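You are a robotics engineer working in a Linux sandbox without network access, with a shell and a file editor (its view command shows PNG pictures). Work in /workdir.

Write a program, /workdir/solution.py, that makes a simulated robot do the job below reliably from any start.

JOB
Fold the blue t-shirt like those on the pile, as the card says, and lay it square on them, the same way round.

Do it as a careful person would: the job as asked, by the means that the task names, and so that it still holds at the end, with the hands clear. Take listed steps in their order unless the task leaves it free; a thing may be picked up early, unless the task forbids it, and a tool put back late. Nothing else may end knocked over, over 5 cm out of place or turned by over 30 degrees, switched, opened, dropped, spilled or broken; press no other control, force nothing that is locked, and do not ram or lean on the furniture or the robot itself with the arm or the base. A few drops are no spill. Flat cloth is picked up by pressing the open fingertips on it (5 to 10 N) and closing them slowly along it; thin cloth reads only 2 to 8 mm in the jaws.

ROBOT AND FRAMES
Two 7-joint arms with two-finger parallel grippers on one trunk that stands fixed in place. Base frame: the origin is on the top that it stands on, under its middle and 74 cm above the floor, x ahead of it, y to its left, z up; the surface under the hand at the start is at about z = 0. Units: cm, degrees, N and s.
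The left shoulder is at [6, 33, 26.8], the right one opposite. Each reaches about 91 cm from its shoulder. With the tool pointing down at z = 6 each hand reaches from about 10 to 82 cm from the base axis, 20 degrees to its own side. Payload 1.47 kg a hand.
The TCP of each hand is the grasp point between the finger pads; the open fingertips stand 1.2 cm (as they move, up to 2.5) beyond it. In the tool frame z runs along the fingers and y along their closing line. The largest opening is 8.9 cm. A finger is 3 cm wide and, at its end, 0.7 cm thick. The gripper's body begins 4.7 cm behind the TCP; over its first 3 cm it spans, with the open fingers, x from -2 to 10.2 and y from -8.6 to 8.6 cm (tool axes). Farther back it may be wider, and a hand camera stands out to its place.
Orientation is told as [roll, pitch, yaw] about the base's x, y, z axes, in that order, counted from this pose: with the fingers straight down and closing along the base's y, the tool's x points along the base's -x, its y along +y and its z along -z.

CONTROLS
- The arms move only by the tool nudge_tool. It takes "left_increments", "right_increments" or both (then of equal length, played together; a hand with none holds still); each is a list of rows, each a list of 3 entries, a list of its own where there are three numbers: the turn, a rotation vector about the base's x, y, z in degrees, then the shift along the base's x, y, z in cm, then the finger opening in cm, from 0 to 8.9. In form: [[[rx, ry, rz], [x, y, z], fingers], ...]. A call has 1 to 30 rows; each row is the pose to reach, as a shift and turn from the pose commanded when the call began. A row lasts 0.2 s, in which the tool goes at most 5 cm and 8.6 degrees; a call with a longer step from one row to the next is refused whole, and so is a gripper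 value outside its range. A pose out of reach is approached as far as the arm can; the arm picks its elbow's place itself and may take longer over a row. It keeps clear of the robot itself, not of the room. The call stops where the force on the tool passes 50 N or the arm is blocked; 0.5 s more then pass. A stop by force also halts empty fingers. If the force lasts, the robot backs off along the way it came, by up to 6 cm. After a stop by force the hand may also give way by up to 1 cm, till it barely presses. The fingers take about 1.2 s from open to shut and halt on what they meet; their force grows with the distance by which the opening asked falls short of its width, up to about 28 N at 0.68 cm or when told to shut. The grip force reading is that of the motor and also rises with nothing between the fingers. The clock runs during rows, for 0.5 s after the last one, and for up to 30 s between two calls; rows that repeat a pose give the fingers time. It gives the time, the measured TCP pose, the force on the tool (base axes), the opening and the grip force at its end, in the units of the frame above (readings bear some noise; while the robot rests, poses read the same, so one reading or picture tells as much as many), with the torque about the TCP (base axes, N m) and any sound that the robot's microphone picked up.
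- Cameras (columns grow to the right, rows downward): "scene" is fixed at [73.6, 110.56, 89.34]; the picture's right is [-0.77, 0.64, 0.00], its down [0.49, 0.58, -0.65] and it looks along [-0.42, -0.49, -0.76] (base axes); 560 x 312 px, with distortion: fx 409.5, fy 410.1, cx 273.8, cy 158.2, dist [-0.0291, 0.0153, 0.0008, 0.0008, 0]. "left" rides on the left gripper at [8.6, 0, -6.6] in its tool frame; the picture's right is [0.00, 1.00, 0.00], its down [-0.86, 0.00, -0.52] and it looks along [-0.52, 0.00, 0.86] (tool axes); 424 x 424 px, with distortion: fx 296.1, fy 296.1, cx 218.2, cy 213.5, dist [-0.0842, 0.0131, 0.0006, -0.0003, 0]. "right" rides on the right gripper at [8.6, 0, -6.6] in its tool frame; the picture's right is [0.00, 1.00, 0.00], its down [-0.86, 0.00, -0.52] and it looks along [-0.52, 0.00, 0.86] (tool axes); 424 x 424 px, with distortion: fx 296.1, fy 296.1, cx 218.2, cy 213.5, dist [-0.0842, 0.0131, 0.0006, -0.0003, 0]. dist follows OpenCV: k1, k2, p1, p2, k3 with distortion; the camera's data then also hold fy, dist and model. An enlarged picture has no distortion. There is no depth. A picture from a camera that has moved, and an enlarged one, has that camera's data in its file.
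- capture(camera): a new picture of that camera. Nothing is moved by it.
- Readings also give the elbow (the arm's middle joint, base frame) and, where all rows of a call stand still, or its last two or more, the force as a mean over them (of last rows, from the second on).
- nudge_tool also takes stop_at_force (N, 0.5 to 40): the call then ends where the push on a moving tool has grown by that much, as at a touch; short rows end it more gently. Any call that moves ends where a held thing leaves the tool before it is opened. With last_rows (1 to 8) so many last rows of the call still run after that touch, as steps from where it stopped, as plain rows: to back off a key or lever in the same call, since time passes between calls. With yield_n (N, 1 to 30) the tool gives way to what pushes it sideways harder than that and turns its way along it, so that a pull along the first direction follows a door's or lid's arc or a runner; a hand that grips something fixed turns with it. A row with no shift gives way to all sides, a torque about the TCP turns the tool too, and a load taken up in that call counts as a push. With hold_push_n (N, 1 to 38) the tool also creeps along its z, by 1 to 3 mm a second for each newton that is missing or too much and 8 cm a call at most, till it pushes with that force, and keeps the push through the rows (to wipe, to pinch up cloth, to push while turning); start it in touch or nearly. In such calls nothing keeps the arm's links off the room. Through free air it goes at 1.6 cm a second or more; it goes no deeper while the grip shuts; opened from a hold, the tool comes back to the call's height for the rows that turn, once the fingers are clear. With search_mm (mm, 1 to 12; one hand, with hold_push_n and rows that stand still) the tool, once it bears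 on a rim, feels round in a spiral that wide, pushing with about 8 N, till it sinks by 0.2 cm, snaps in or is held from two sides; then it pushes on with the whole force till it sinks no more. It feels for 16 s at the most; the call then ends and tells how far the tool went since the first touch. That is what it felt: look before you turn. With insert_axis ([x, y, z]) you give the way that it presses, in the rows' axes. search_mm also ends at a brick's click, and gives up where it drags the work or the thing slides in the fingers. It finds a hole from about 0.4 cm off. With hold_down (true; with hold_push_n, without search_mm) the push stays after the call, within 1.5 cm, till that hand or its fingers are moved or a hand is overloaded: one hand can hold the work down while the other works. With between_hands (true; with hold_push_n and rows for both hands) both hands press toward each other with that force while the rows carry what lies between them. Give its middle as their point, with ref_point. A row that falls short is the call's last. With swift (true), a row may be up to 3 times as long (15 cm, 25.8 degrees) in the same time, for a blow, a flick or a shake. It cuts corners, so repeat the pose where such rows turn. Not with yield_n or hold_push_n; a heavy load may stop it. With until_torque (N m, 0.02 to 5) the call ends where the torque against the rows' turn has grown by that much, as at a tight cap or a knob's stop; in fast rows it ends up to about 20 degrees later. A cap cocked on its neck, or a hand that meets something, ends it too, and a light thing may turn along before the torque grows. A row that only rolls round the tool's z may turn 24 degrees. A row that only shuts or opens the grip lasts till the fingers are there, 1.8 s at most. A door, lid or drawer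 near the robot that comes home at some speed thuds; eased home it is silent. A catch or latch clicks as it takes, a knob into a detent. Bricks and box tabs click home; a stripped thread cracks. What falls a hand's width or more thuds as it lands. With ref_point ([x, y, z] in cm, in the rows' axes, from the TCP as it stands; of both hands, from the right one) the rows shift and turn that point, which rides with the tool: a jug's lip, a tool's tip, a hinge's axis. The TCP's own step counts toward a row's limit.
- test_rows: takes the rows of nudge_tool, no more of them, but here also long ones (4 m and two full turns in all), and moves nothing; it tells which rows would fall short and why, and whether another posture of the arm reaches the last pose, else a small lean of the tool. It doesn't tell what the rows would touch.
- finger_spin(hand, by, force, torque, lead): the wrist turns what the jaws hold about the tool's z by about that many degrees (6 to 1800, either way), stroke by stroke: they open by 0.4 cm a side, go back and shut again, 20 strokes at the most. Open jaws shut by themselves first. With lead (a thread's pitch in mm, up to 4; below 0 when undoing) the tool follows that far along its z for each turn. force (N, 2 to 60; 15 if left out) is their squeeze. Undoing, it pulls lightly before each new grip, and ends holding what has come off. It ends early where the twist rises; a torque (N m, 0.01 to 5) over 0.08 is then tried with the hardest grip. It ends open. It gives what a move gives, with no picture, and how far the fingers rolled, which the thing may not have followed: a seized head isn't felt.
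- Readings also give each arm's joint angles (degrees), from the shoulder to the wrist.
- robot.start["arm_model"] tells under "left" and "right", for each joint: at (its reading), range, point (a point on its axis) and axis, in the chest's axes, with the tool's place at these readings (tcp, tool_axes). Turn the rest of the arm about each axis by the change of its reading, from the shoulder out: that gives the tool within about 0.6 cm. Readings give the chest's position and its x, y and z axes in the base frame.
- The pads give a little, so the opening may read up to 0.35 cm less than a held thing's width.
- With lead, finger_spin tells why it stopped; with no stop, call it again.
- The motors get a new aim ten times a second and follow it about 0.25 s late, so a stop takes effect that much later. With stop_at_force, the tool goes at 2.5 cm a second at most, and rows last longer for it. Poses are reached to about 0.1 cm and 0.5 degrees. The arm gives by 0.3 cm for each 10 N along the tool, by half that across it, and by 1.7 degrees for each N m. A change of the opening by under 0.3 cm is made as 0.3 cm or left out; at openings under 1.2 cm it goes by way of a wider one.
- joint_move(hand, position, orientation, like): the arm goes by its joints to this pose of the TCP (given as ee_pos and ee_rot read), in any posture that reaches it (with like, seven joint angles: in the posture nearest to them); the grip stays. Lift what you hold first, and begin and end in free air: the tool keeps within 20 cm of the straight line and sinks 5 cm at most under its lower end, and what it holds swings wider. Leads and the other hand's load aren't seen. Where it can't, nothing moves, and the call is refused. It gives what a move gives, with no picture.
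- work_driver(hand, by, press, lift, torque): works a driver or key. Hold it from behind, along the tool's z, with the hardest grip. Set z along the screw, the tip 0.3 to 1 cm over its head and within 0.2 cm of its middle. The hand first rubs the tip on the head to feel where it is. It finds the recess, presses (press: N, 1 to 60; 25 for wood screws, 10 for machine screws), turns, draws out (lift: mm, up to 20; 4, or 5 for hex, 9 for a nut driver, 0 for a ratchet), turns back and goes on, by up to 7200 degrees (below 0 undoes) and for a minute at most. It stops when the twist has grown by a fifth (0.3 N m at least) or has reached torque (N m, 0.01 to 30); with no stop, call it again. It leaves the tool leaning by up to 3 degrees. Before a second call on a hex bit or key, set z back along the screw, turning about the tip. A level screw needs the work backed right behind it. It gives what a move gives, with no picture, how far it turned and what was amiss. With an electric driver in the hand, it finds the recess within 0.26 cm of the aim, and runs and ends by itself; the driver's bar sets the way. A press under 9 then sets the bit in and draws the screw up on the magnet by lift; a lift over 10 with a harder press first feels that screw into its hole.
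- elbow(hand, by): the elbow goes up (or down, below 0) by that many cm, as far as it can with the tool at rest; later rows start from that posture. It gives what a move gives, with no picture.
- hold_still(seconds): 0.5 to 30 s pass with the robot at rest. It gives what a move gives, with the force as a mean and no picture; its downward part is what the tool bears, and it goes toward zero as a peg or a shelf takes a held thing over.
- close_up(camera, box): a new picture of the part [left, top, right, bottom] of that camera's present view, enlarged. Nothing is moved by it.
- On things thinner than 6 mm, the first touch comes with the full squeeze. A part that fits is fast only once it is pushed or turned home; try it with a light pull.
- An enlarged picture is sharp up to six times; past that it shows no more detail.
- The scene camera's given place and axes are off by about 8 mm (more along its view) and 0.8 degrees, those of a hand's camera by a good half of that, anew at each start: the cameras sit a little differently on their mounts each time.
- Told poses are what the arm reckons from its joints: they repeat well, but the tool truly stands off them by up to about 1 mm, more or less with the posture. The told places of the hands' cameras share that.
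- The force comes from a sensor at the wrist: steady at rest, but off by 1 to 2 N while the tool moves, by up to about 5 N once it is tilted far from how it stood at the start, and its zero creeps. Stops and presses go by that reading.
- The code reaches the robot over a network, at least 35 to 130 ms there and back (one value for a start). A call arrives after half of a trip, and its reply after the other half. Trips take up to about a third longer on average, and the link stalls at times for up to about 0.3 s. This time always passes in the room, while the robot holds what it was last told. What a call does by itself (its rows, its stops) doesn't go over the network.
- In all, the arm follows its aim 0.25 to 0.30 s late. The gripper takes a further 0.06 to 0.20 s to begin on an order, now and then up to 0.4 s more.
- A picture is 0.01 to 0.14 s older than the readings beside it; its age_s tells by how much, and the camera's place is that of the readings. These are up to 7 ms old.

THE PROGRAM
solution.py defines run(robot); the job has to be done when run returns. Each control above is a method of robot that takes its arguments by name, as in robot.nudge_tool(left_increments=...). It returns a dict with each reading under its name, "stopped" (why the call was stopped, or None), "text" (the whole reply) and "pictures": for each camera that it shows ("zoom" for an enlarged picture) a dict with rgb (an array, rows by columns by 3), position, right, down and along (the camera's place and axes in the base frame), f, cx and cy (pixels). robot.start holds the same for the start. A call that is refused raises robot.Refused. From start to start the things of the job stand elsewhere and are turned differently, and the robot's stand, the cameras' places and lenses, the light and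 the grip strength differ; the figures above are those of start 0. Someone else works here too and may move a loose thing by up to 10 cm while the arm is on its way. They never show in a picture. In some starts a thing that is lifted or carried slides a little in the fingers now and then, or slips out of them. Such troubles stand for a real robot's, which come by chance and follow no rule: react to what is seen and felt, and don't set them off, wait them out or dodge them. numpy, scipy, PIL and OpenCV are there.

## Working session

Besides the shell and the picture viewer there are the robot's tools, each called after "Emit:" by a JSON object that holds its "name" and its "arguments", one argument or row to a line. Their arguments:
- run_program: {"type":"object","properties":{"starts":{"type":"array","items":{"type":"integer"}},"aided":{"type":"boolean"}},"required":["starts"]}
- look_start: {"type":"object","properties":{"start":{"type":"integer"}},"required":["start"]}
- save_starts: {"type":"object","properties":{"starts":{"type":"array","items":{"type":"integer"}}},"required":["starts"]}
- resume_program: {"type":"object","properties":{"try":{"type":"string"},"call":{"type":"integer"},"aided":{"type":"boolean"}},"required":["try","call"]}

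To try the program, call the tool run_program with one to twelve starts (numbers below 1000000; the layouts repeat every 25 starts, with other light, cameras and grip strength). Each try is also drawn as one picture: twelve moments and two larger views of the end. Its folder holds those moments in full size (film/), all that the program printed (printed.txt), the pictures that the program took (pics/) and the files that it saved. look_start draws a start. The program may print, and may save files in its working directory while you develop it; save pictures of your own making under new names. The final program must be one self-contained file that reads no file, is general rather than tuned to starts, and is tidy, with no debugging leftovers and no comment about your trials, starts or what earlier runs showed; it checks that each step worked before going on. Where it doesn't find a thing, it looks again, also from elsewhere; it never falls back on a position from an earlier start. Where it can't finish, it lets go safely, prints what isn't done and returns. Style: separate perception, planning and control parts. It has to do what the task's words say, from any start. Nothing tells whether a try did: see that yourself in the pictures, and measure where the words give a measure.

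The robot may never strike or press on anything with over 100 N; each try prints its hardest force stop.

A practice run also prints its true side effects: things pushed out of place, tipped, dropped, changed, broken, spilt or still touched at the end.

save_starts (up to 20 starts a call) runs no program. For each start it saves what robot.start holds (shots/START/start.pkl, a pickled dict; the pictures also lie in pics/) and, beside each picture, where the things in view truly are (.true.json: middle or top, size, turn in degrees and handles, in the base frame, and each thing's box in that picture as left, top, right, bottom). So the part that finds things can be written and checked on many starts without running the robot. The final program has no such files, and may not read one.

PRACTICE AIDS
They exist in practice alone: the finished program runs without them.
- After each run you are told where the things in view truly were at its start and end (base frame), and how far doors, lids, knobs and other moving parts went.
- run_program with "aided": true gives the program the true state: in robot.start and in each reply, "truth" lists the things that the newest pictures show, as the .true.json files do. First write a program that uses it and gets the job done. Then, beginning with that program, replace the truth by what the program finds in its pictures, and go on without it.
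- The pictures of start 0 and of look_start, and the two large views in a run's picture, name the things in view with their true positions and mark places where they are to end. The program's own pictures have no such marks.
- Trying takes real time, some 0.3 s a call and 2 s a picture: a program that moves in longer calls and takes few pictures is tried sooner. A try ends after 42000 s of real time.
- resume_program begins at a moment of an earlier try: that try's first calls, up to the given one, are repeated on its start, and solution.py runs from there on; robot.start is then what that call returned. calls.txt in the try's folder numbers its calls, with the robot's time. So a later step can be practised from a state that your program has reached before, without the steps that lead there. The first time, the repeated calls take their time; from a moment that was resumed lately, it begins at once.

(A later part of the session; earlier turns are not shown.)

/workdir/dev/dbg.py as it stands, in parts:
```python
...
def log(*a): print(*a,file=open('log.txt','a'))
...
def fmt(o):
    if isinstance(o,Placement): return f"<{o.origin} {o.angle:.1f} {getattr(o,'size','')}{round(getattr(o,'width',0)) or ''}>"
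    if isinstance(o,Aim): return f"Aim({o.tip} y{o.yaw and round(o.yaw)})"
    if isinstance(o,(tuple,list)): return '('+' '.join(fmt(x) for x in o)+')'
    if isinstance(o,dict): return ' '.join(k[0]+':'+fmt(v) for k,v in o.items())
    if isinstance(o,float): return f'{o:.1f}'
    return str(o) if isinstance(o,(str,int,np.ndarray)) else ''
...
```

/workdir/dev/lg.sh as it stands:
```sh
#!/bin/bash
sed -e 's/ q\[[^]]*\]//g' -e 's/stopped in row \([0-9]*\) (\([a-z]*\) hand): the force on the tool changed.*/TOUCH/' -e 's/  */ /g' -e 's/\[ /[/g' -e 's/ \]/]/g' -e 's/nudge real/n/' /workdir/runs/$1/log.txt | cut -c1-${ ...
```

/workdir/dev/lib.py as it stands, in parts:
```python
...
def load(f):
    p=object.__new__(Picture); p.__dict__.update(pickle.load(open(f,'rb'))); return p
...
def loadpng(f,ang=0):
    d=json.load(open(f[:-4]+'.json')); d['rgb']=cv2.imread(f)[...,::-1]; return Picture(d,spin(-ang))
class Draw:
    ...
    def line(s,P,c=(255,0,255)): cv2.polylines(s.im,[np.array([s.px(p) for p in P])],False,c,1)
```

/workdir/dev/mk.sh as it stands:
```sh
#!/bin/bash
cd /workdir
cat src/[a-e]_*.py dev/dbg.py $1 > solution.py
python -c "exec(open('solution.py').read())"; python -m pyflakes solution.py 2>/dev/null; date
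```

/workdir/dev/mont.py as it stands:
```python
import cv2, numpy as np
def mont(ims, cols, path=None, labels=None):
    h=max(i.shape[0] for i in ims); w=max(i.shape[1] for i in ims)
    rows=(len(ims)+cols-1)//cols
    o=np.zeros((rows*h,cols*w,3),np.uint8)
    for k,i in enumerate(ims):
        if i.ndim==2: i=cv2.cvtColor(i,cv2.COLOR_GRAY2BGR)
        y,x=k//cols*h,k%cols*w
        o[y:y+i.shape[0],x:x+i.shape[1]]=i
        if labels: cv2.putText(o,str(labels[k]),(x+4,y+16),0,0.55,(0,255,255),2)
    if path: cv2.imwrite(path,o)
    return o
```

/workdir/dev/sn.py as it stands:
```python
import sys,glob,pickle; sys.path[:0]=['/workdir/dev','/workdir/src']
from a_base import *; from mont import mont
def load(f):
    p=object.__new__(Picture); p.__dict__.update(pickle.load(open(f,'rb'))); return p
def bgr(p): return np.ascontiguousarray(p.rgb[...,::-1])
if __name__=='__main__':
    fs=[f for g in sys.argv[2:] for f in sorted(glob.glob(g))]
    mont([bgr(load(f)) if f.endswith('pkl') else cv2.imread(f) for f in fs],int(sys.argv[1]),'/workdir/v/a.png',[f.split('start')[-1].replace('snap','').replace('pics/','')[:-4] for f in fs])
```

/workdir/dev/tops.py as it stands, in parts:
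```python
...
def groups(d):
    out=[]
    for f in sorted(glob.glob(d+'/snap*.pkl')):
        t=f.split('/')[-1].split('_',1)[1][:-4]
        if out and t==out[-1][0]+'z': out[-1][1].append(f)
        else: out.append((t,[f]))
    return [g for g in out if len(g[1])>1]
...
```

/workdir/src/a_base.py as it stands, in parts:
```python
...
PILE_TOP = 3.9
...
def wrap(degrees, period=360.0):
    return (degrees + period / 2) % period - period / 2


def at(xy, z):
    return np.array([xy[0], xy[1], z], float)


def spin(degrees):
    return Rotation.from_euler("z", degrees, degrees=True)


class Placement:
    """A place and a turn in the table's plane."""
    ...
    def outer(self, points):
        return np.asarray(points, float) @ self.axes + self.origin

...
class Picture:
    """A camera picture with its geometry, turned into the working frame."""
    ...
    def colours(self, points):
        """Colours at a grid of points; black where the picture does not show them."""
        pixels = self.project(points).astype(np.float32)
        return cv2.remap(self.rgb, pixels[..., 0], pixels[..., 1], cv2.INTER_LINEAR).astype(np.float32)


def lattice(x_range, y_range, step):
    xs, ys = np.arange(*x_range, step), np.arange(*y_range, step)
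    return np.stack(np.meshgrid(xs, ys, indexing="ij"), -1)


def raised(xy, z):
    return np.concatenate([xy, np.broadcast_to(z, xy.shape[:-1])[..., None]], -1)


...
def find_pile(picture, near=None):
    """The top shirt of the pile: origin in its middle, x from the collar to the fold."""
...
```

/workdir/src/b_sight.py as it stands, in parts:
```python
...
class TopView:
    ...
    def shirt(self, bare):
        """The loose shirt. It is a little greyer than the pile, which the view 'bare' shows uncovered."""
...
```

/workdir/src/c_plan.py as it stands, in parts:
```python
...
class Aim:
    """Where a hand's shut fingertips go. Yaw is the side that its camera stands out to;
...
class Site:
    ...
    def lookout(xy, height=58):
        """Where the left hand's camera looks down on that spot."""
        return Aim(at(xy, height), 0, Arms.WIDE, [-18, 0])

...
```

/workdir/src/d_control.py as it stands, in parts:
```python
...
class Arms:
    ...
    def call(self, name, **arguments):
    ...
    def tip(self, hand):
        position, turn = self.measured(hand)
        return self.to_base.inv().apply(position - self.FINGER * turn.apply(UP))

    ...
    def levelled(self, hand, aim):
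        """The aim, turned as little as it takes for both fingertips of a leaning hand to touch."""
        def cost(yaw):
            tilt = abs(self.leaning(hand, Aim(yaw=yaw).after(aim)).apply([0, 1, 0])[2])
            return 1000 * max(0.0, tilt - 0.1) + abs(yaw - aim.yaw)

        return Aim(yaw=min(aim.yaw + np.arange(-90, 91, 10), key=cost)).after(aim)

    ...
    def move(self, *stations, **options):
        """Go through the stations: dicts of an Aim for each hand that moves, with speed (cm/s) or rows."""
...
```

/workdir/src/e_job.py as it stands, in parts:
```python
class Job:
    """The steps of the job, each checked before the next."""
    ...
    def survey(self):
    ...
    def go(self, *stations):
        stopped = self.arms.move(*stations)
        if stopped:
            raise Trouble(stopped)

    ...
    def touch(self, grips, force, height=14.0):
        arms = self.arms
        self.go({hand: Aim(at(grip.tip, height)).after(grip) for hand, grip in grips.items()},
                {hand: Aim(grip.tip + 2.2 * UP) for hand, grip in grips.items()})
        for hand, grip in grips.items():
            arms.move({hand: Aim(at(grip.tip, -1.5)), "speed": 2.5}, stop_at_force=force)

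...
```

View /workdir/v/a.png

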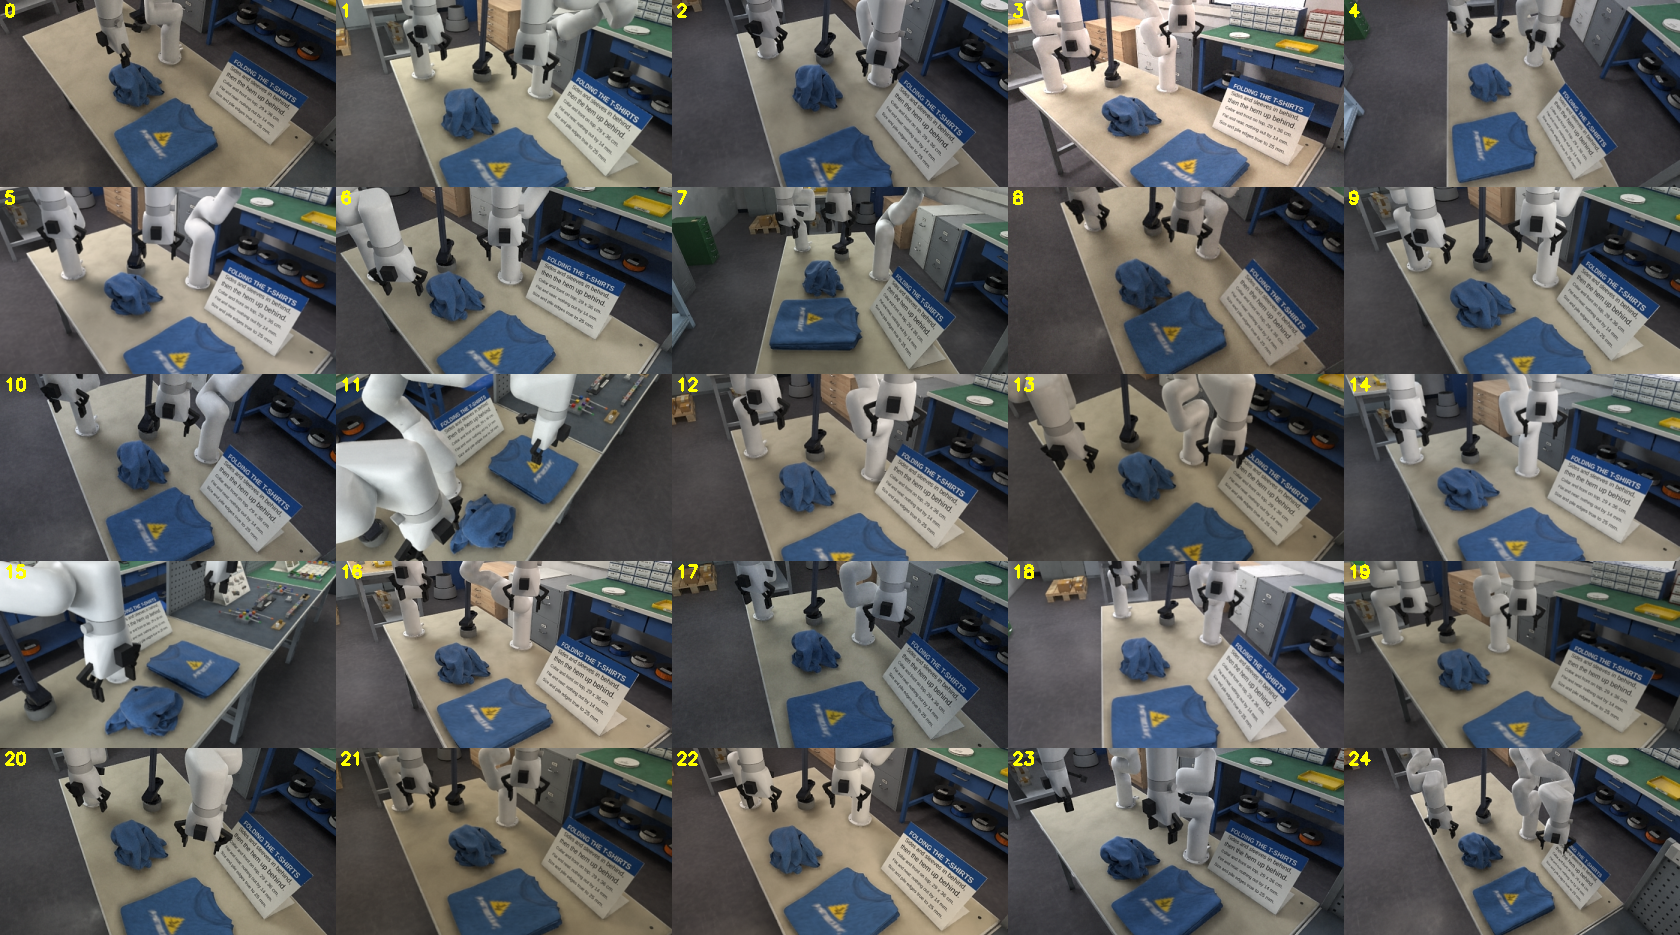

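```bash
cd /workdir && cat > /tmp/te.py <<'E'
import sys; sys.path[:0]=['dev']
from lib import *
ims=[];names=[]
def add(p,o,n):
    xy=lattice((-50,35),(-10,70),0.4)+o
    im=np.clip(p.colours(raised(xy,0.0))[...,::-1]*1.4,0,255).astype(np.uint8).copy()
    for y in range(0,70,10): cv2.line(im,(int((y+10)/.4),200),(int((y+10)/.4),212),(0,0,255))
    ims.append(im); names.append(n)
for i in range(25):
    ang=0 if i in(0,11,15,23) else -45
    f=glob.glob(f'shots/{i}/pics/*scene.png')[0]; p=loadpng(f,ang); T=sum([json.load(open(x))['things'] for x in sorted(glob.glob(f'shots/{i}/pics/*.true.json'))[::-1]],[])
    g=lambda n:[ (spin(-ang).apply(t['centre'])[:2],wrap(t.get('yaw',0)-90-ang,180)) for t in T if t['name']==n]
    piles=g('folded blue t-shirt'); card=(g('folding card')+[(np.zeros(2),0)])[0]; heap=g('blue t-shirt')[0][0]
    print(i,'pile',piles[0][0],piles[0][1],'low',*((piles[1][0]-piles[0][0],piles[1][1]) if len(piles)>1 else ''), 'card',card[0],card[1],'heap',heap)
    add(p,piles[0][0],f'{i} Y{piles[0][0][1]:.0f}')
for d in sorted(glob.glob('runs/013*')):
    L=open(d+'/log.txt').read(); ang=float(re.findall(r'find_edge <\[.*\] (\S+) ',L)[-1]); m=re.search(r'site (\S+) <\[ *(\S+) +([^\] ]+)',L); o=np.array(m.groups()[1:],float)
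    add(loadpng(sorted(glob.glob(d+'/pics/*left.png'))[1],ang),o,d[-3:])
mont(ims,8,'v/a.png',names)
E
python /tmp/te.py
```

```text
0 pile [39.8 71. ] -5.0 low [-1.6  1.4] -7.0 card [0. 0.] 0 heap [33.4 38.8]
1 pile [21.1 62.2] 4.0 low [-1.7  0.3] 2.0 card [-15.7  63.2] -4.0 heap [20.4 30.1]
2 pile [21.8 65.1] 1.0 low [-1.8  0.7] -1.0 card [-12.9  64.3] 3.0 heap [13.5 22.7]Traceback (most recent call last):
  File "/tmp/te.py", line 14, in <module>
    print(i,'pile',piles[0][0],piles[0][1],'low',*((piles[1][0]-piles[0][0],piles[1][1]) if len(piles)>1 else ''), 'card',card[0],card[1],'heap',heap)
                   ~~~~~^^^
IndexError: list index out of range
```

```bash
cd /workdir && sed -i "s/piles=g('folded blue t-shirt');/piles=g('folded blue t-shirt') or [((lambda q: q.origin if q else np.array([15,75.]))(find_pile(p)),0)];/" /tmp/te.py && python /tmp/te.py
```

```text
0 pile [39.8 71. ] -5.0 low [-1.6  1.4] -7.0 card [0. 0.] 0 heap [33.4 38.8]
1 pile [21.1 62.2] 4.0 low [-1.7  0.3] 2.0 card [-15.7  63.2] -4.0 heap [20.4 30.1]
2 pile [21.8 65.1] 1.0 low [-1.8  0.7] -1.0 card [-12.9  64.3] 3.0 heap [13.5 22.7]
3 pile [15. 75.] 0 low card [-12.4  87.2] -1.0 heap [17.8 39.9]
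4 pile [16.7 83.2] 0 low card [-19.4  86.8] 11.0 heap [12.9 44.9]
5 pile [17.7 58.2] -2.0 low [-1.7  1.1] -5.0 card [-15.9  59.9] 3.0 heap [14.1 17.1]
6 pile [15.8 56.6] 3.0 low [-1.7  0.4] 0.0 card [-22.4  59.2] 4.0 heap [10.8 21.8]
7 pile [19. 63.] -5.0 low [-1.6  1.5] -7.0 card [-15.9  71.8] 9.0 heap [14.7 31. ]
8 pile [17.  61.5] 3.0 low [-1.8  0.4] 1.0 card [-15.9  72.3] 1.0 heap [20.2 33.1]
9 pile [16.5 60.3] 2.0 low [-1.8  0.6] -1.0 card [-18.2  59.3] -10.0 heap [16.5 27.3]
10 pile [20.  53.2] 1.0 low [-1.8  0.6] -2.0 card [-13.1  59.9] 5.0 heap [13.4 20.3]
11 pile [28.7 64.9] 0.0 low [-1.7  0.8] -3.0 card [0. 0.] 0 heap [31.3 28.4]
12 pile [15.5 63.9] 4.0 low [-1.7  0.3] 2.0 card [-20.1  55.6] 3.0 heap [15.2 25. ]
13 pile [12.4 65.7] 6.0 low [-1.7  0. ] 3.0 card [-21.3  66.7] -5.0 heap [ 7.7 25. ]
14 pile [14.1 68.4] -1.0 low [-1.8  0.9] -3.0 card [-21.7  67.1] 7.0 heap [16.2 28.9]
15 pile [27.6 55.9] -1.0 low [-1.7  0.9] -3.0 card [0. 0.] 0 heap [31.5 22.6]
16 pile [21.  67.2] 2.0 low [-1.8  0.5] 0.0 card [-11.   76.8] 0.0 heap [19.4 32.5]
17 pile [13.3 72.1] -4.0 low [-1.6  1.3] -6.0 card [-20.6  75. ] -1.0 heap [10.4 31.7]
18 pile [20.1 78.1] -1.0 low [0. 0.] -1.0 card [-12.8  75.9] 3.0 heap [21.8 41. ]
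19 pile [11.9 84.7] 2.0 low [-1.8  0.6] -1.0 card [-22.6  89.5] 1.0 heap [11.9 39.7]
20 pile [18.2 64.5] -2.0 low [-1.7  1. ] -4.0 card [-18.8  59.7] 0.0 heap [17.9 23.8]
21 pile [12.7 77.9] -3.0 low [-1.7  1.3] -5.0 card [-21.8  81.8] 2.0 heap [ 7.4 41.5]
22 pile [19.5 72. ] 9.0 low [-1.6 -0.4] 7.0 card [-13.4  79.2] 0.0 heap [22.6 33.9]
23 pile [34.7 48. ] 4.0 low [-1.7  0.3] 2.0 card [0. 0.] 0 heap [34.  16.5]
24 pile [14.2 64.6] 0.0 low [-1.7  0.8] -3.0 card [-18.5  69. ] -1.0 heap [16.4 26.7]
```

View /workdir/v/a.png

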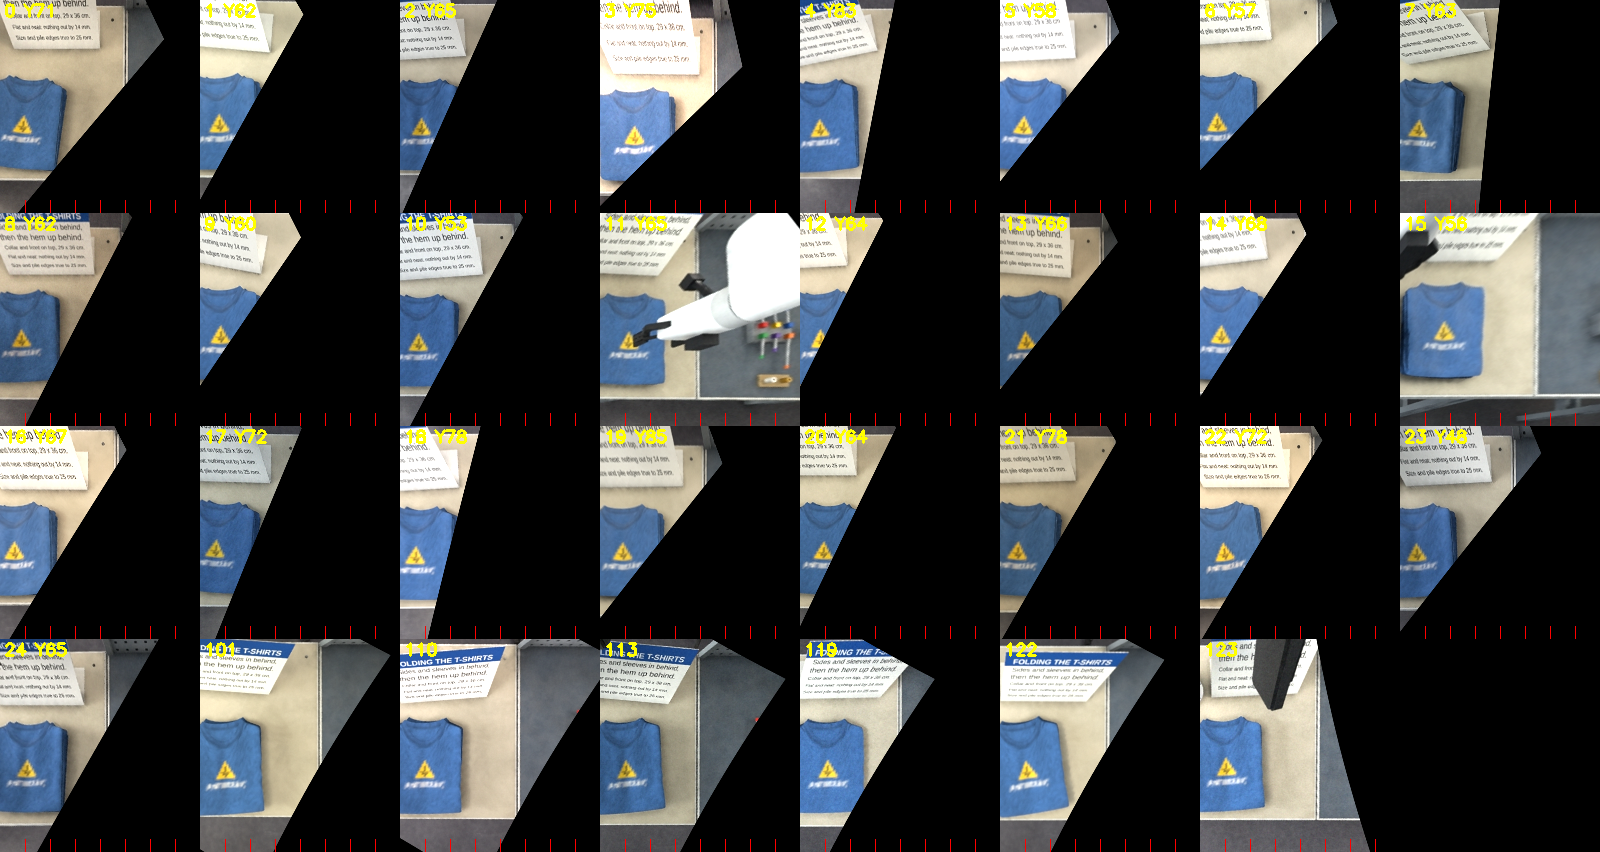

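```bash
cd /workdir
cat > dev/g1.py <<'E'
def piles(j,tag):
    a=j.arms; r=a.call('capture',camera='left')
    log(tag,[(a.to_base.inv().apply(t['centre']),round(wrap(t['yaw']-90-a.angle,180),1),t['tilt']) for t in r['truth'] if t['name'].startswith('fold')])
    p=Picture(r['pictures']['left'],a.to_base.inv()); pickle.dump(p.__dict__,open(f'snap{a.n:02d}_{tag}.pkl','wb'))
    return p
def find_pile2(p,near):
    q=object.__new__(Picture); q.__dict__.update(p.__dict__); q.position=p.position-[0,30,0]
    r=find_pile(q,near-[0,30]); return Placement(r.origin+[0,30],r.angle)
def drag(j,goal,force):
    a=j.arms; s=j.site; pile=s.pile; spot=[0,-3]
    j.touch({'left':a.levelled('left',Aim(at(pile.outer(spot),PILE_TOP),90+pile.angle,8.9,0))},force)
    z=a.tip('left')[2]; yaw=a.aims['left'].yaw
    j.go({'left':Aim(at(goal.outer(spot),z),yaw+goal.angle-pile.angle),'speed':12})
    j.go({'left':Aim(at(goal.outer(spot),14))},{'left':s.lookout(goal.origin-[0,4],50)})
    s.pile=find_pile2(piles(j,'dragged'),goal.origin); log('goal',fmt(goal),'got',fmt(s.pile))
def run(robot):
    j=Job(robot); a=j.arms; log(time.ctime())
    try:
        j.survey(); s=j.site; log('site',s.edge,fmt(s.pile),fmt(s.bed)); home=s.pile
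        j.go({'left':s.lookout(home.origin+[0,8],55)}); piles(j,'start')
        park=Placement([home.origin[0]+1,88 if a.angle<-20 else home.origin[1]+22],0)
        drag(j,park,3.5)
        near=Placement(home.origin+[0,12],home.angle) if home.origin[1]<68 else Placement(home.origin,home.angle)
        drag(j,near,2.5)
        pile=s.pile; goal=Placement(pile.origin+[0,12],pile.angle)
        st=pile.outer([0,-19]); en=goal.outer([0,-14.8])
        j.go({'left':Aim(at(st,16),90+pile.angle,8.9,[0,-12])},{'left':Aim(at(st,-0.6)),'speed':12})
        j.go({'left':Aim(at(en,-0.6)),'speed':8})
        j.go({'left':Aim(at(en-[0,3],0))},{'left':Aim(at(en-[0,3],14))},{'left':s.lookout(goal.origin-[0,4],50)})
        s.pile=find_pile2(piles(j,'pushed'),goal.origin); log('goal',fmt(goal),'got',fmt(s.pile))
    except Exception: log(traceback.format_exc()[-600:])
    log('END',time.ctime())
E
dev/mk.sh dev/g1.py
```

```text
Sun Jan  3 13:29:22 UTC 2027
```

Emit:
{"name": "run_program", "arguments": {
  "starts": [10,6,12,0,15,8],
  "aided": true
}}

```text
start 10: the program ran to its end; ended at 32 s after 15 calls; force stops 0; side effects: none; picture: runs/014_start10/film.png
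truly, at the start (base frame, cm): blue t-shirt middle [23.8, 4.9, 4.3], its own corners (two of the hem, then the upper outer ends) [[26.2, 2.0, 0.3], [24.8, -3.2, 0.2], [15.1, 5.9, 0.1], [29.9, 16.9, 0.1]], the middle of its top edge [24.3, 5.0, 0.9], 13% lying open; folded blue t-shirt middle [51.8, 23.5, 2.9], turned 46.0 degrees; folded blue t-shirt middle [51.0, 25.2, 0.9], turned 43.0 degrees; folding card middle [33.1, 51.6, 10.7], turned 50.0 degrees
truly, at the end (base frame, cm): blue t-shirt middle [23.8, 4.9, 4.3], its own corners (two of the hem, then the upper outer ends) [[26.2, 2.0, 0.3], [24.8, -3.2, 0.2], [15.1, 5.9, 0.1], [29.9, 16.9, 0.1]], the middle of its top edge [24.3, 5.0, 0.9], 13% lying open

start 6: the program ran to its end; ended at 31 s after 15 calls; force stops 0; side effects: none; picture: runs/014_start6/film.png
truly, at the start (base frame, cm): blue t-shirt middle [23.1, 7.8, 4.3], its own corners (two of the hem, then the upper outer ends) [[25.6, 5.0, 0.3], [24.2, -0.2, 0.2], [14.4, 8.7, 0.1], [29.0, 20.0, 0.1]], the middle of its top edge [23.6, 8.0, 0.9], 13% lying open; folded blue t-shirt middle [51.2, 28.9, 2.9], turned 48.0 degrees; folded blue t-shirt middle [50.3, 30.4, 0.9], turned 45.0 degrees; folding card middle [26.0, 57.7, 10.7], turned 49.0 degrees
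truly, at the end (base frame, cm): blue t-shirt middle [23.1, 7.8, 4.3], its own corners (two of the hem, then the upper outer ends) [[25.6, 5.0, 0.3], [24.2, -0.2, 0.2], [14.4, 8.7, 0.1], [29.0, 20.0, 0.1]], the middle of its top edge [23.6, 8.0, 0.9], 13% lying open

start 12: the program ran to its end; ended at 29 s after 15 calls; force stops 0; side effects: none; picture: runs/014_start12/film.png
truly, at the start (base frame, cm): blue t-shirt middle [28.4, 6.9, 4.3], its own corners (two of the hem, then the upper outer ends) [[31.0, 4.2, 0.3], [29.9, -1.1, 0.2], [19.6, 7.3, 0.1], [33.6, 19.3, 0.1]], the middle of its top edge [28.9, 7.1, 0.9], 13% lying open; folding card middle [25.1, 53.5, 10.7], turned 48.0 degrees; folded blue t-shirt middle [56.1, 34.2, 2.9], turned 49.0 degrees; folded blue t-shirt middle [55.1, 35.6, 0.9], turned 47.0 degrees
truly, at the end (base frame, cm): blue t-shirt middle [28.4, 6.9, 4.3], its own corners (two of the hem, then the upper outer ends) [[31.0, 4.2, 0.3], [29.9, -1.1, 0.2], [19.6, 7.3, 0.1], [33.6, 19.3, 0.1]], the middle of its top edge [28.9, 7.1, 0.9], 13% lying open

start 0: the program ran to its end; ended at 30 s after 15 calls; force stops 0; side effects: none; picture: runs/014_start0/film.png
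truly, at the start (base frame, cm): blue t-shirt middle [33.4, 38.8, 4.3], its own corners (two of the hem, then the upper outer ends) [[37.2, 39.0, 0.3], [40.5, 34.8, 0.2], [27.5, 32.5, 0.1], [27.4, 50.9, 0.1]], the middle of its top edge [33.6, 39.3, 0.9], 13% lying open; folded blue t-shirt middle [39.8, 71.0, 2.9], turned 85.0 degrees; folded blue t-shirt middle [38.2, 72.4, 0.9], turned 83.0 degrees
truly, at the end (base frame, cm): blue t-shirt middle [33.4, 38.8, 4.3], its own corners (two of the hem, then the upper outer ends) [[37.2, 39.0, 0.3], [40.5, 34.8, 0.2], [27.5, 32.5, 0.1], [27.4, 50.9, 0.1]], the middle of its top edge [33.6, 39.3, 0.9], 13% lying open

start 15: the program ran to its end; ended at 28 s after 15 calls; force stops 0; side effects: none; picture: runs/014_start15/film.png
truly, at the start (base frame, cm): blue t-shirt middle [31.5, 22.6, 4.3], its own corners (two of the hem, then the upper outer ends) [[35.2, 22.5, 0.3], [38.2, 18.1, 0.2], [25.1, 16.6, 0.1], [26.3, 35.0, 0.1]], the middle of its top edge [31.7, 23.1, 0.9], 13% lying open; folded blue t-shirt middle [27.6, 55.9, 2.9], turned 89.0 degrees; folded blue t-shirt middle [25.9, 56.8, 0.9], turned 87.0 degrees
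truly, at the end (base frame, cm): blue t-shirt middle [31.5, 22.6, 4.3], its own corners (two of the hem, then the upper outer ends) [[35.2, 22.5, 0.3], [38.2, 18.1, 0.2], [25.1, 16.6, 0.1], [26.3, 35.0, 0.1]], the middle of its top edge [31.7, 23.1, 0.9], 13% lying open

start 8: the program ran to its end; ended at 31 s after 15 calls; force stops 0; side effects: none; picture: runs/014_start8/film.png
truly, at the start (base frame, cm): blue t-shirt middle [37.7, 9.1, 4.3], its own corners (two of the hem, then the upper outer ends) [[40.8, 7.0, 0.3], [41.0, 1.7, 0.2], [29.1, 7.5, 0.1], [40.0, 22.3, 0.1]], the middle of its top edge [38.1, 9.3, 0.9], 13% lying open; folded blue t-shirt middle [55.5, 31.5, 2.9], turned 48.0 degrees; folded blue t-shirt middle [54.5, 33.0, 0.9], turned 46.0 degrees; folding card middle [39.9, 62.4, 10.7], turned 46.0 degrees
truly, at the end (base frame, cm): blue t-shirt middle [37.7, 9.1, 4.3], its own corners (two of the hem, then the upper outer ends) [[40.8, 7.0, 0.3], [41.0, 1.7, 0.2], [29.1, 7.5, 0.1], [40.0, 22.3, 0.1]], the middle of its top edge [38.1, 9.3, 0.9], 13% lying open
```

```bash
cd /workdir; for s in 10 15; do dev/lg.sh 014_start$s 220 | tail -22; done; python dev/sn.py 4 'runs/014_start1[05]/snap*'
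```

```text
#9 n 2 t=15.6 | l [19.6 61.5 55.] F[0.1 -0.1 0.1] o8.88 
#10 pic left TRUTH [17. 20. 0.3] [19.7 15.4 0.2] [6.4 14.9 0.1] [9.1 33.1 0.1] [13.6 20.8 0.9] open 0.13 top 11.4 
start []
#11 n 4 t=21.4 | l [19.5 50.7 6.1] F[0. -0.1 -0.4] o8.88 
#12 n 3 t=23.9 | l [19.6 50.6 2.6] F[-0.4 -0.2 0.4] o8.88 TOUCH
#13 n 5 t=27.5 | l [20.4 85.1 2.6] F[-0.1 -0.1 0.2] o8.88 
#14 n 4 t=32.2 | l [20.5 84. 49.9] F[-0.1 0.4 -1.] o8.88 
#15 pic left TRUTH [17. 20. 0.3] [19.7 15.4 0.2] [6.4 14.9 0.1] [9.1 33.1 0.1] [13.6 20.8 0.9] open 0.13 top 11.4 
dragged []
Traceback (most recent call last):
 File "solution.py", line 1104, in run
 drag(j,park,3.5)
 ~~~~^^^^^^^^^^^^
 File "solution.py", line 1097, in drag
 s.pile=find_pile2(piles(j,'dragged'),goal.origin); log('goal',fmt(goal),'got',fmt(s.pile))
 ~~~~~~~~~~^^^^^^^^^^^^^^^^^^^^^^^^^^^^^^^^
 File "solution.py", line 1090, in find_pile2
 r=find_pile(q,near-[0,30]); return Placement(r.origin+[0,30],r.angle)
 ^^^^^^^^
AttributeError: 'NoneType' object has no attribute 'origin'

END Sun Jan 3 13:30:36 2027
#9 n 1 t=12.4 | l [28.1 63.4 55.] F[-0.1 0.1 -0.4] o8.89 
#10 pic left TRUTH [35.3 22.3 0.3] [38.3 17.9 0.2] [25.2 16.5 0.1] [26.5 34.9 0.1] [31.8 23. 0.9] open 0.13 top 11.4 
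start []
#11 n 4 t=17.7 | l [28.1 52.3 6.1] F[-0.1 0. 0.1] o8.89 
#12 n 3 t=20.2 | l [28.1 52.4 2.6] F[0.1 -0. -0.1] o8.89 TOUCH
#13 n 4 t=22.8 | l [29.2 74.4 2.6] F[0. 0.1 -0.2] o8.89 
#14 n 4 t=27.6 | l [29.1 73.4 50.] F[-0.2 -0.2 -0.7] o8.89 
#15 pic left TRUTH [35.3 22.3 0.3] [38.3 17.9 0.2] [25.2 16.5 0.1] [26.5 34.9 0.1] [31.8 23. 0.9] open 0.13 top 11.4 
dragged []
Traceback (most recent call last):
 File "solution.py", line 1104, in run
 drag(j,park,3.5)
 ~~~~^^^^^^^^^^^^
 File "solution.py", line 1097, in drag
 s.pile=find_pile2(piles(j,'dragged'),goal.origin); log('goal',fmt(goal),'got',fmt(s.pile))
 ~~~~~~~~~~^^^^^^^^^^^^^^^^^^^^^^^^^^^^^^^^
 File "solution.py", line 1090, in find_pile2
 r=find_pile(q,near-[0,30]); return Placement(r.origin+[0,30],r.angle)
 ^^^^^^^^
AttributeError: 'NoneType' object has no attribute 'origin'

END Sun Jan 3 13:30:33 2027
```

View /workdir/v/a.png

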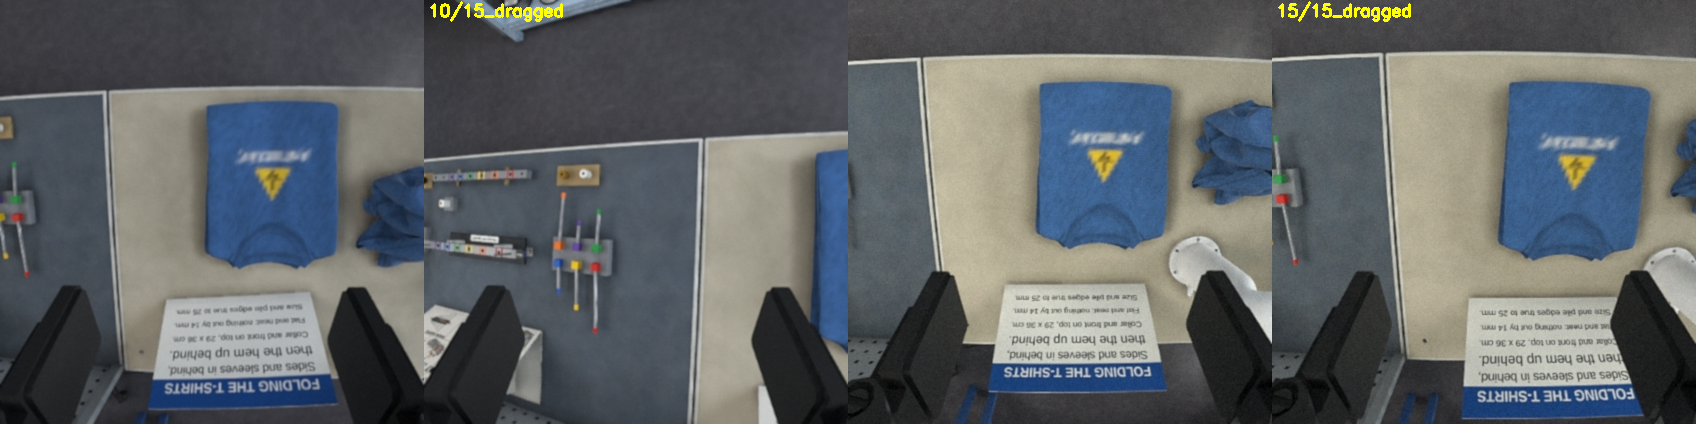

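```bash
cd /workdir && python - <<'E'
s=open('dev/g1.py').read()
s=s.replace("""    j.go({'left':Aim(at(goal.outer(spot),z),yaw+goal.angle-pile.angle),'speed':12})""","""    a.move({'left':Aim(),'rows':3},{'left':Aim(at(goal.outer(spot),z),yaw+goal.angle-pile.angle),'speed':12},hold_push_n=2*force+2)""")
s=s.replace("return Placement(r.origin+[0,30],r.angle)","r=r or find_pile(q); return Placement(r.origin+[0,30],r.angle)")
open('dev/g1.py','w').write(s)
E
dev/mk.sh dev/g1.py
```

```text
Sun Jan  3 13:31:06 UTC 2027
```

Emit:
{"name": "run_program", "arguments": {
  "starts": [10,12,15],
  "aided": true
}}

```text
start 10: the program ran to its end; ended at 62 s after 24 calls; force stops 0; side effects: esd pile was pushed out of place; picture: runs/015_start10/film.png
truly, at the start (base frame, cm): blue t-shirt middle [23.8, 4.9, 4.3], its own corners (two of the hem, then the upper outer ends) [[26.2, 2.0, 0.3], [24.8, -3.2, 0.2], [15.1, 5.9, 0.1], [29.9, 16.9, 0.1]], the middle of its top edge [24.3, 5.0, 0.9], 13% lying open; folded blue t-shirt middle [51.8, 23.5, 2.9], turned 46.0 degrees; folded blue t-shirt middle [51.0, 25.2, 0.9], turned 43.0 degrees; folding card middle [33.1, 51.6, 10.7], turned 50.0 degrees
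truly, at the end (base frame, cm): blue t-shirt middle [23.8, 4.9, 4.3], its own corners (two of the hem, then the upper outer ends) [[26.2, 2.0, 0.3], [24.8, -3.2, 0.2], [15.1, 5.9, 0.1], [29.9, 16.9, 0.1]], the middle of its top edge [24.3, 5.0, 0.9], 13% lying open

start 12: the program ran to its end; ended at 59 s after 24 calls; force stops 0; side effects: esd pile was pushed out of place; picture: runs/015_start12/film.png
truly, at the start (base frame, cm): blue t-shirt middle [28.4, 6.9, 4.3], its own corners (two of the hem, then the upper outer ends) [[31.0, 4.2, 0.3], [29.9, -1.1, 0.2], [19.6, 7.3, 0.1], [33.6, 19.3, 0.1]], the middle of its top edge [28.9, 7.1, 0.9], 13% lying open; folding card middle [25.1, 53.5, 10.7], turned 48.0 degrees; folded blue t-shirt middle [56.1, 34.2, 2.9], turned 49.0 degrees; folded blue t-shirt middle [55.1, 35.6, 0.9], turned 47.0 degrees
truly, at the end (base frame, cm): blue t-shirt middle [28.4, 6.9, 4.3], its own corners (two of the hem, then the upper outer ends) [[31.0, 4.2, 0.3], [29.9, -1.1, 0.2], [19.6, 7.3, 0.1], [33.6, 19.3, 0.1]], the middle of its top edge [28.9, 7.1, 0.9], 13% lying open

start 15: the program ran to its end; ended at 56 s after 24 calls; force stops 0; side effects: esd pile was pushed out of place; picture: runs/015_start15/film.png
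truly, at the start (base frame, cm): blue t-shirt middle [31.5, 22.6, 4.3], its own corners (two of the hem, then the upper outer ends) [[35.2, 22.5, 0.3], [38.2, 18.1, 0.2], [25.1, 16.6, 0.1], [26.3, 35.0, 0.1]], the middle of its top edge [31.7, 23.1, 0.9], 13% lying open; folded blue t-shirt middle [27.6, 55.9, 2.9], turned 89.0 degrees; folded blue t-shirt middle [25.9, 56.8, 0.9], turned 87.0 degrees
truly, at the end (base frame, cm): blue t-shirt middle [31.5, 22.6, 4.3], its own corners (two of the hem, then the upper outer ends) [[35.2, 22.5, 0.3], [38.2, 18.1, 0.2], [25.1, 16.6, 0.1], [26.3, 35.0, 0.1]], the middle of its top edge [31.7, 23.1, 0.9], 13% lying open
```

```bash
cd /workdir; for s in 10 12 15; do dev/lg.sh 015_start$s 220 | grep -v TRUTH| sed -n '/^site/,$p'; done; python dev/sn.py 4 'runs/015_start1[02]/snap*'
```

```text
site 41.42119518489686 <[19.5 53.6] 1.0 > <[21.4 1.] 6.6 >
#9 n 2 t=15.6 | l [19.5 61.5 55.1] F[0.2 0.2 0.1] o8.88 
start []
#11 n 4 t=21.4 | l [19.6 50.8 6.1] F[0. 0. -0.3] o8.88 
#12 n 2 t=23.8 | l [19.6 50.6 2.6] F[-0.1 -0.3 0.1] o8.88 TOUCH
#13 n 8 t=28.0 | l [20.7 85. 2.3] F[-0.4 -4.4 8.6] o8.92 
#14 n 5 t=32.8 | l [20.3 84. 49.3] F[-0.4 0.4 0.2] o8.88 
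dragged []
 = find_pile <[20.2 57.4] 0.2 >
goal <[20.5 88.] 0.0 > got <[20.2 87.4] 0.2 >
#16 n 3 t=37.6 | l [20.2 84.4 6.1] F[-0.1 0.1 -0.3] o8.88 
#17 n 2 t=39.9 | l [20.3 84.4 2.6] F[-0.4 -0.1 0.3] o8.88 TOUCH
#18 n 6 t=43.1 | l [19.7 63.1 2.3] F[0.3 3.7 7.6] o8.92 
#19 n 4 t=48.0 | l [19.4 61.2 49.4] F[-0.4 0.1 0.5] o8.88 
dragged []
 = find_pile <[19.6 36.] 2.0 >
goal <[19.5 65.6] 1.0 > got <[19.6 66.] 2.0 >
#21 n 4 t=53.9 | l [20.3 47. -0.6] F[0. 0. 0.] o8.88 
#22 n 4 t=56.6 | l [20.1 63.3 -0.6] F[0.3 -0.7 -0.4] o8.88 
#23 n 4 t=61.8 | l [19.6 74. 50.] F[0.2 0.8 -0.3] o8.88 
pushed []
 = find_pile <[19.3 48.8] 2.8 >
goal <[19.6 78.] 2.0 > got <[19.3 78.8] 2.8 >
END Sun Jan 3 13:32:42 2027
site 36.84173438822864 <[15.5 63.9] 4.0 > <[11.8 9.] 1.9 >
#9 n 2 t=14.6 | l [15.5 71.9 55.1] F[0.6 0.1 -0.1] o8.89 
start []
#11 n 4 t=19.7 | l [15.7 61. 6.2] F[0.1 0.1 0.] o8.89 
#12 n 2 t=22.1 | l [15.7 60.9 2.5] F[0. 0.3 0.1] o8.89 TOUCH
#13 n 7 t=25.4 | l [16.6 85.1 2.3] F[0.1 -3.7 8.3] o8.91 
#14 n 5 t=31.1 | l [16.3 83.9 49.4] F[0.6 -0. 0.3] o8.89 
dragged []
 = find_pile <[16.3 57.1] 3.6 >
goal <[16.5 88.] 0.0 > got <[16.3 87.1] 3.6 >
#16 n 3 t=35.7 | l [16.5 84.2 6.2] F[0.6 0.3 0.3] o8.89 
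#17 n 2 t=38.1 | l [16.5 84.1 2.5] F[-0. -0.1 0.2] o8.89 TOUCH
#18 n 5 t=40.3 | l [15.7 73.4 2.3] F[0.7 3.5 6.1] o8.95 
#19 n 4 t=45.1 | l [15.4 71.5 49.4] F[0.8 0.1 -0.2] o8.89 
dragged []
 = find_pile <[15.4 46.3] 5.1 >
goal <[15.5 75.9] 4.0 > got <[15.4 76.3] 5.1 >
#21 n 4 t=50.7 | l [17.1 57.4 -0.6] F[-0.1 -0.1 0.1] o8.89 
#22 n 4 t=53.5 | l [16.7 73.6 -0.6] F[-0.8 -0.6 0.3] o8.89 
#23 n 4 t=58.8 | l [15.4 84.3 50.] F[0.5 -0.2 -0.2] o8.89 
pushed []
 = find_pile <[14.8 58.7] 6.4 >
goal <[15.4 88.3] 5.1 > got <[14.8 88.7] 6.4 >
END Sun Jan 3 13:32:37 2027
site 52.34154752690268 <[28.2 55.4] -0.6 > <[32.3 6.] 8.4 >
#9 n 1 t=12.6 | l [28.1 63.4 54.9] F[-0.1 -0.2 -0.1] o8.89 
start []
#11 n 3 t=17.7 | l [28.1 52.4 6.1] F[-0.4 0. 0.] o8.89 
#12 n 2 t=20.2 | l [28.1 52.3 2.6] F[0.1 -0. -0.2] o8.89 TOUCH
#13 n 7 t=23.4 | l [29.4 74.4 2.3] F[-0.1 -4. 8.9] o8.93 
#14 n 5 t=28.2 | l [29.1 73.4 49.6] F[-0.4 -0.1 -0.4] o8.89 
dragged []
 = find_pile <[29.2 46.8] 3.5 >
goal <[29.2 77.4] 0.0 > got <[29.2 76.8] 3.5 >
#16 n 3 t=33.0 | l [29.3 73.8 6.2] F[-0.2 0.3 0.4] o8.89 
#17 n 2 t=35.5 | l [29.5 73.8 2.6] F[-0.1 0.2 -0.2] o8.89 TOUCH
#18 n 4 t=37.5 | l [28.3 64.8 2.4] F[0.2 3.9 5.3] o8.93 
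#19 n 4 t=42.3 | l [28. 63. 49.5] F[-0.1 0. -0.2] o8.89 
dragged []
 = find_pile <[28.2 37.6] -0.4 >
goal <[28.2 67.4] -0.6 > got <[28.2 67.6] -0.4 >
#21 n 4 t=48.1 | l [28.2 48.7 -0.6] F[0.1 0.4 0.] o8.89 
#22 n 4 t=50.9 | l [28. 64.9 -0.6] F[-0.1 -0.1 -0.9] o8.89 
#23 n 4 t=56.1 | l [28.2 75.5 50.] F[-0.2 -0.1 -0.2] o8.89 
pushed []
 = find_pile <[27.8 49.6] 1.2 >
goal <[28.2 79.6] -0.4 > got <[27.8 79.6] 1.2 >
END Sun Jan 3 13:32:36 2027
```

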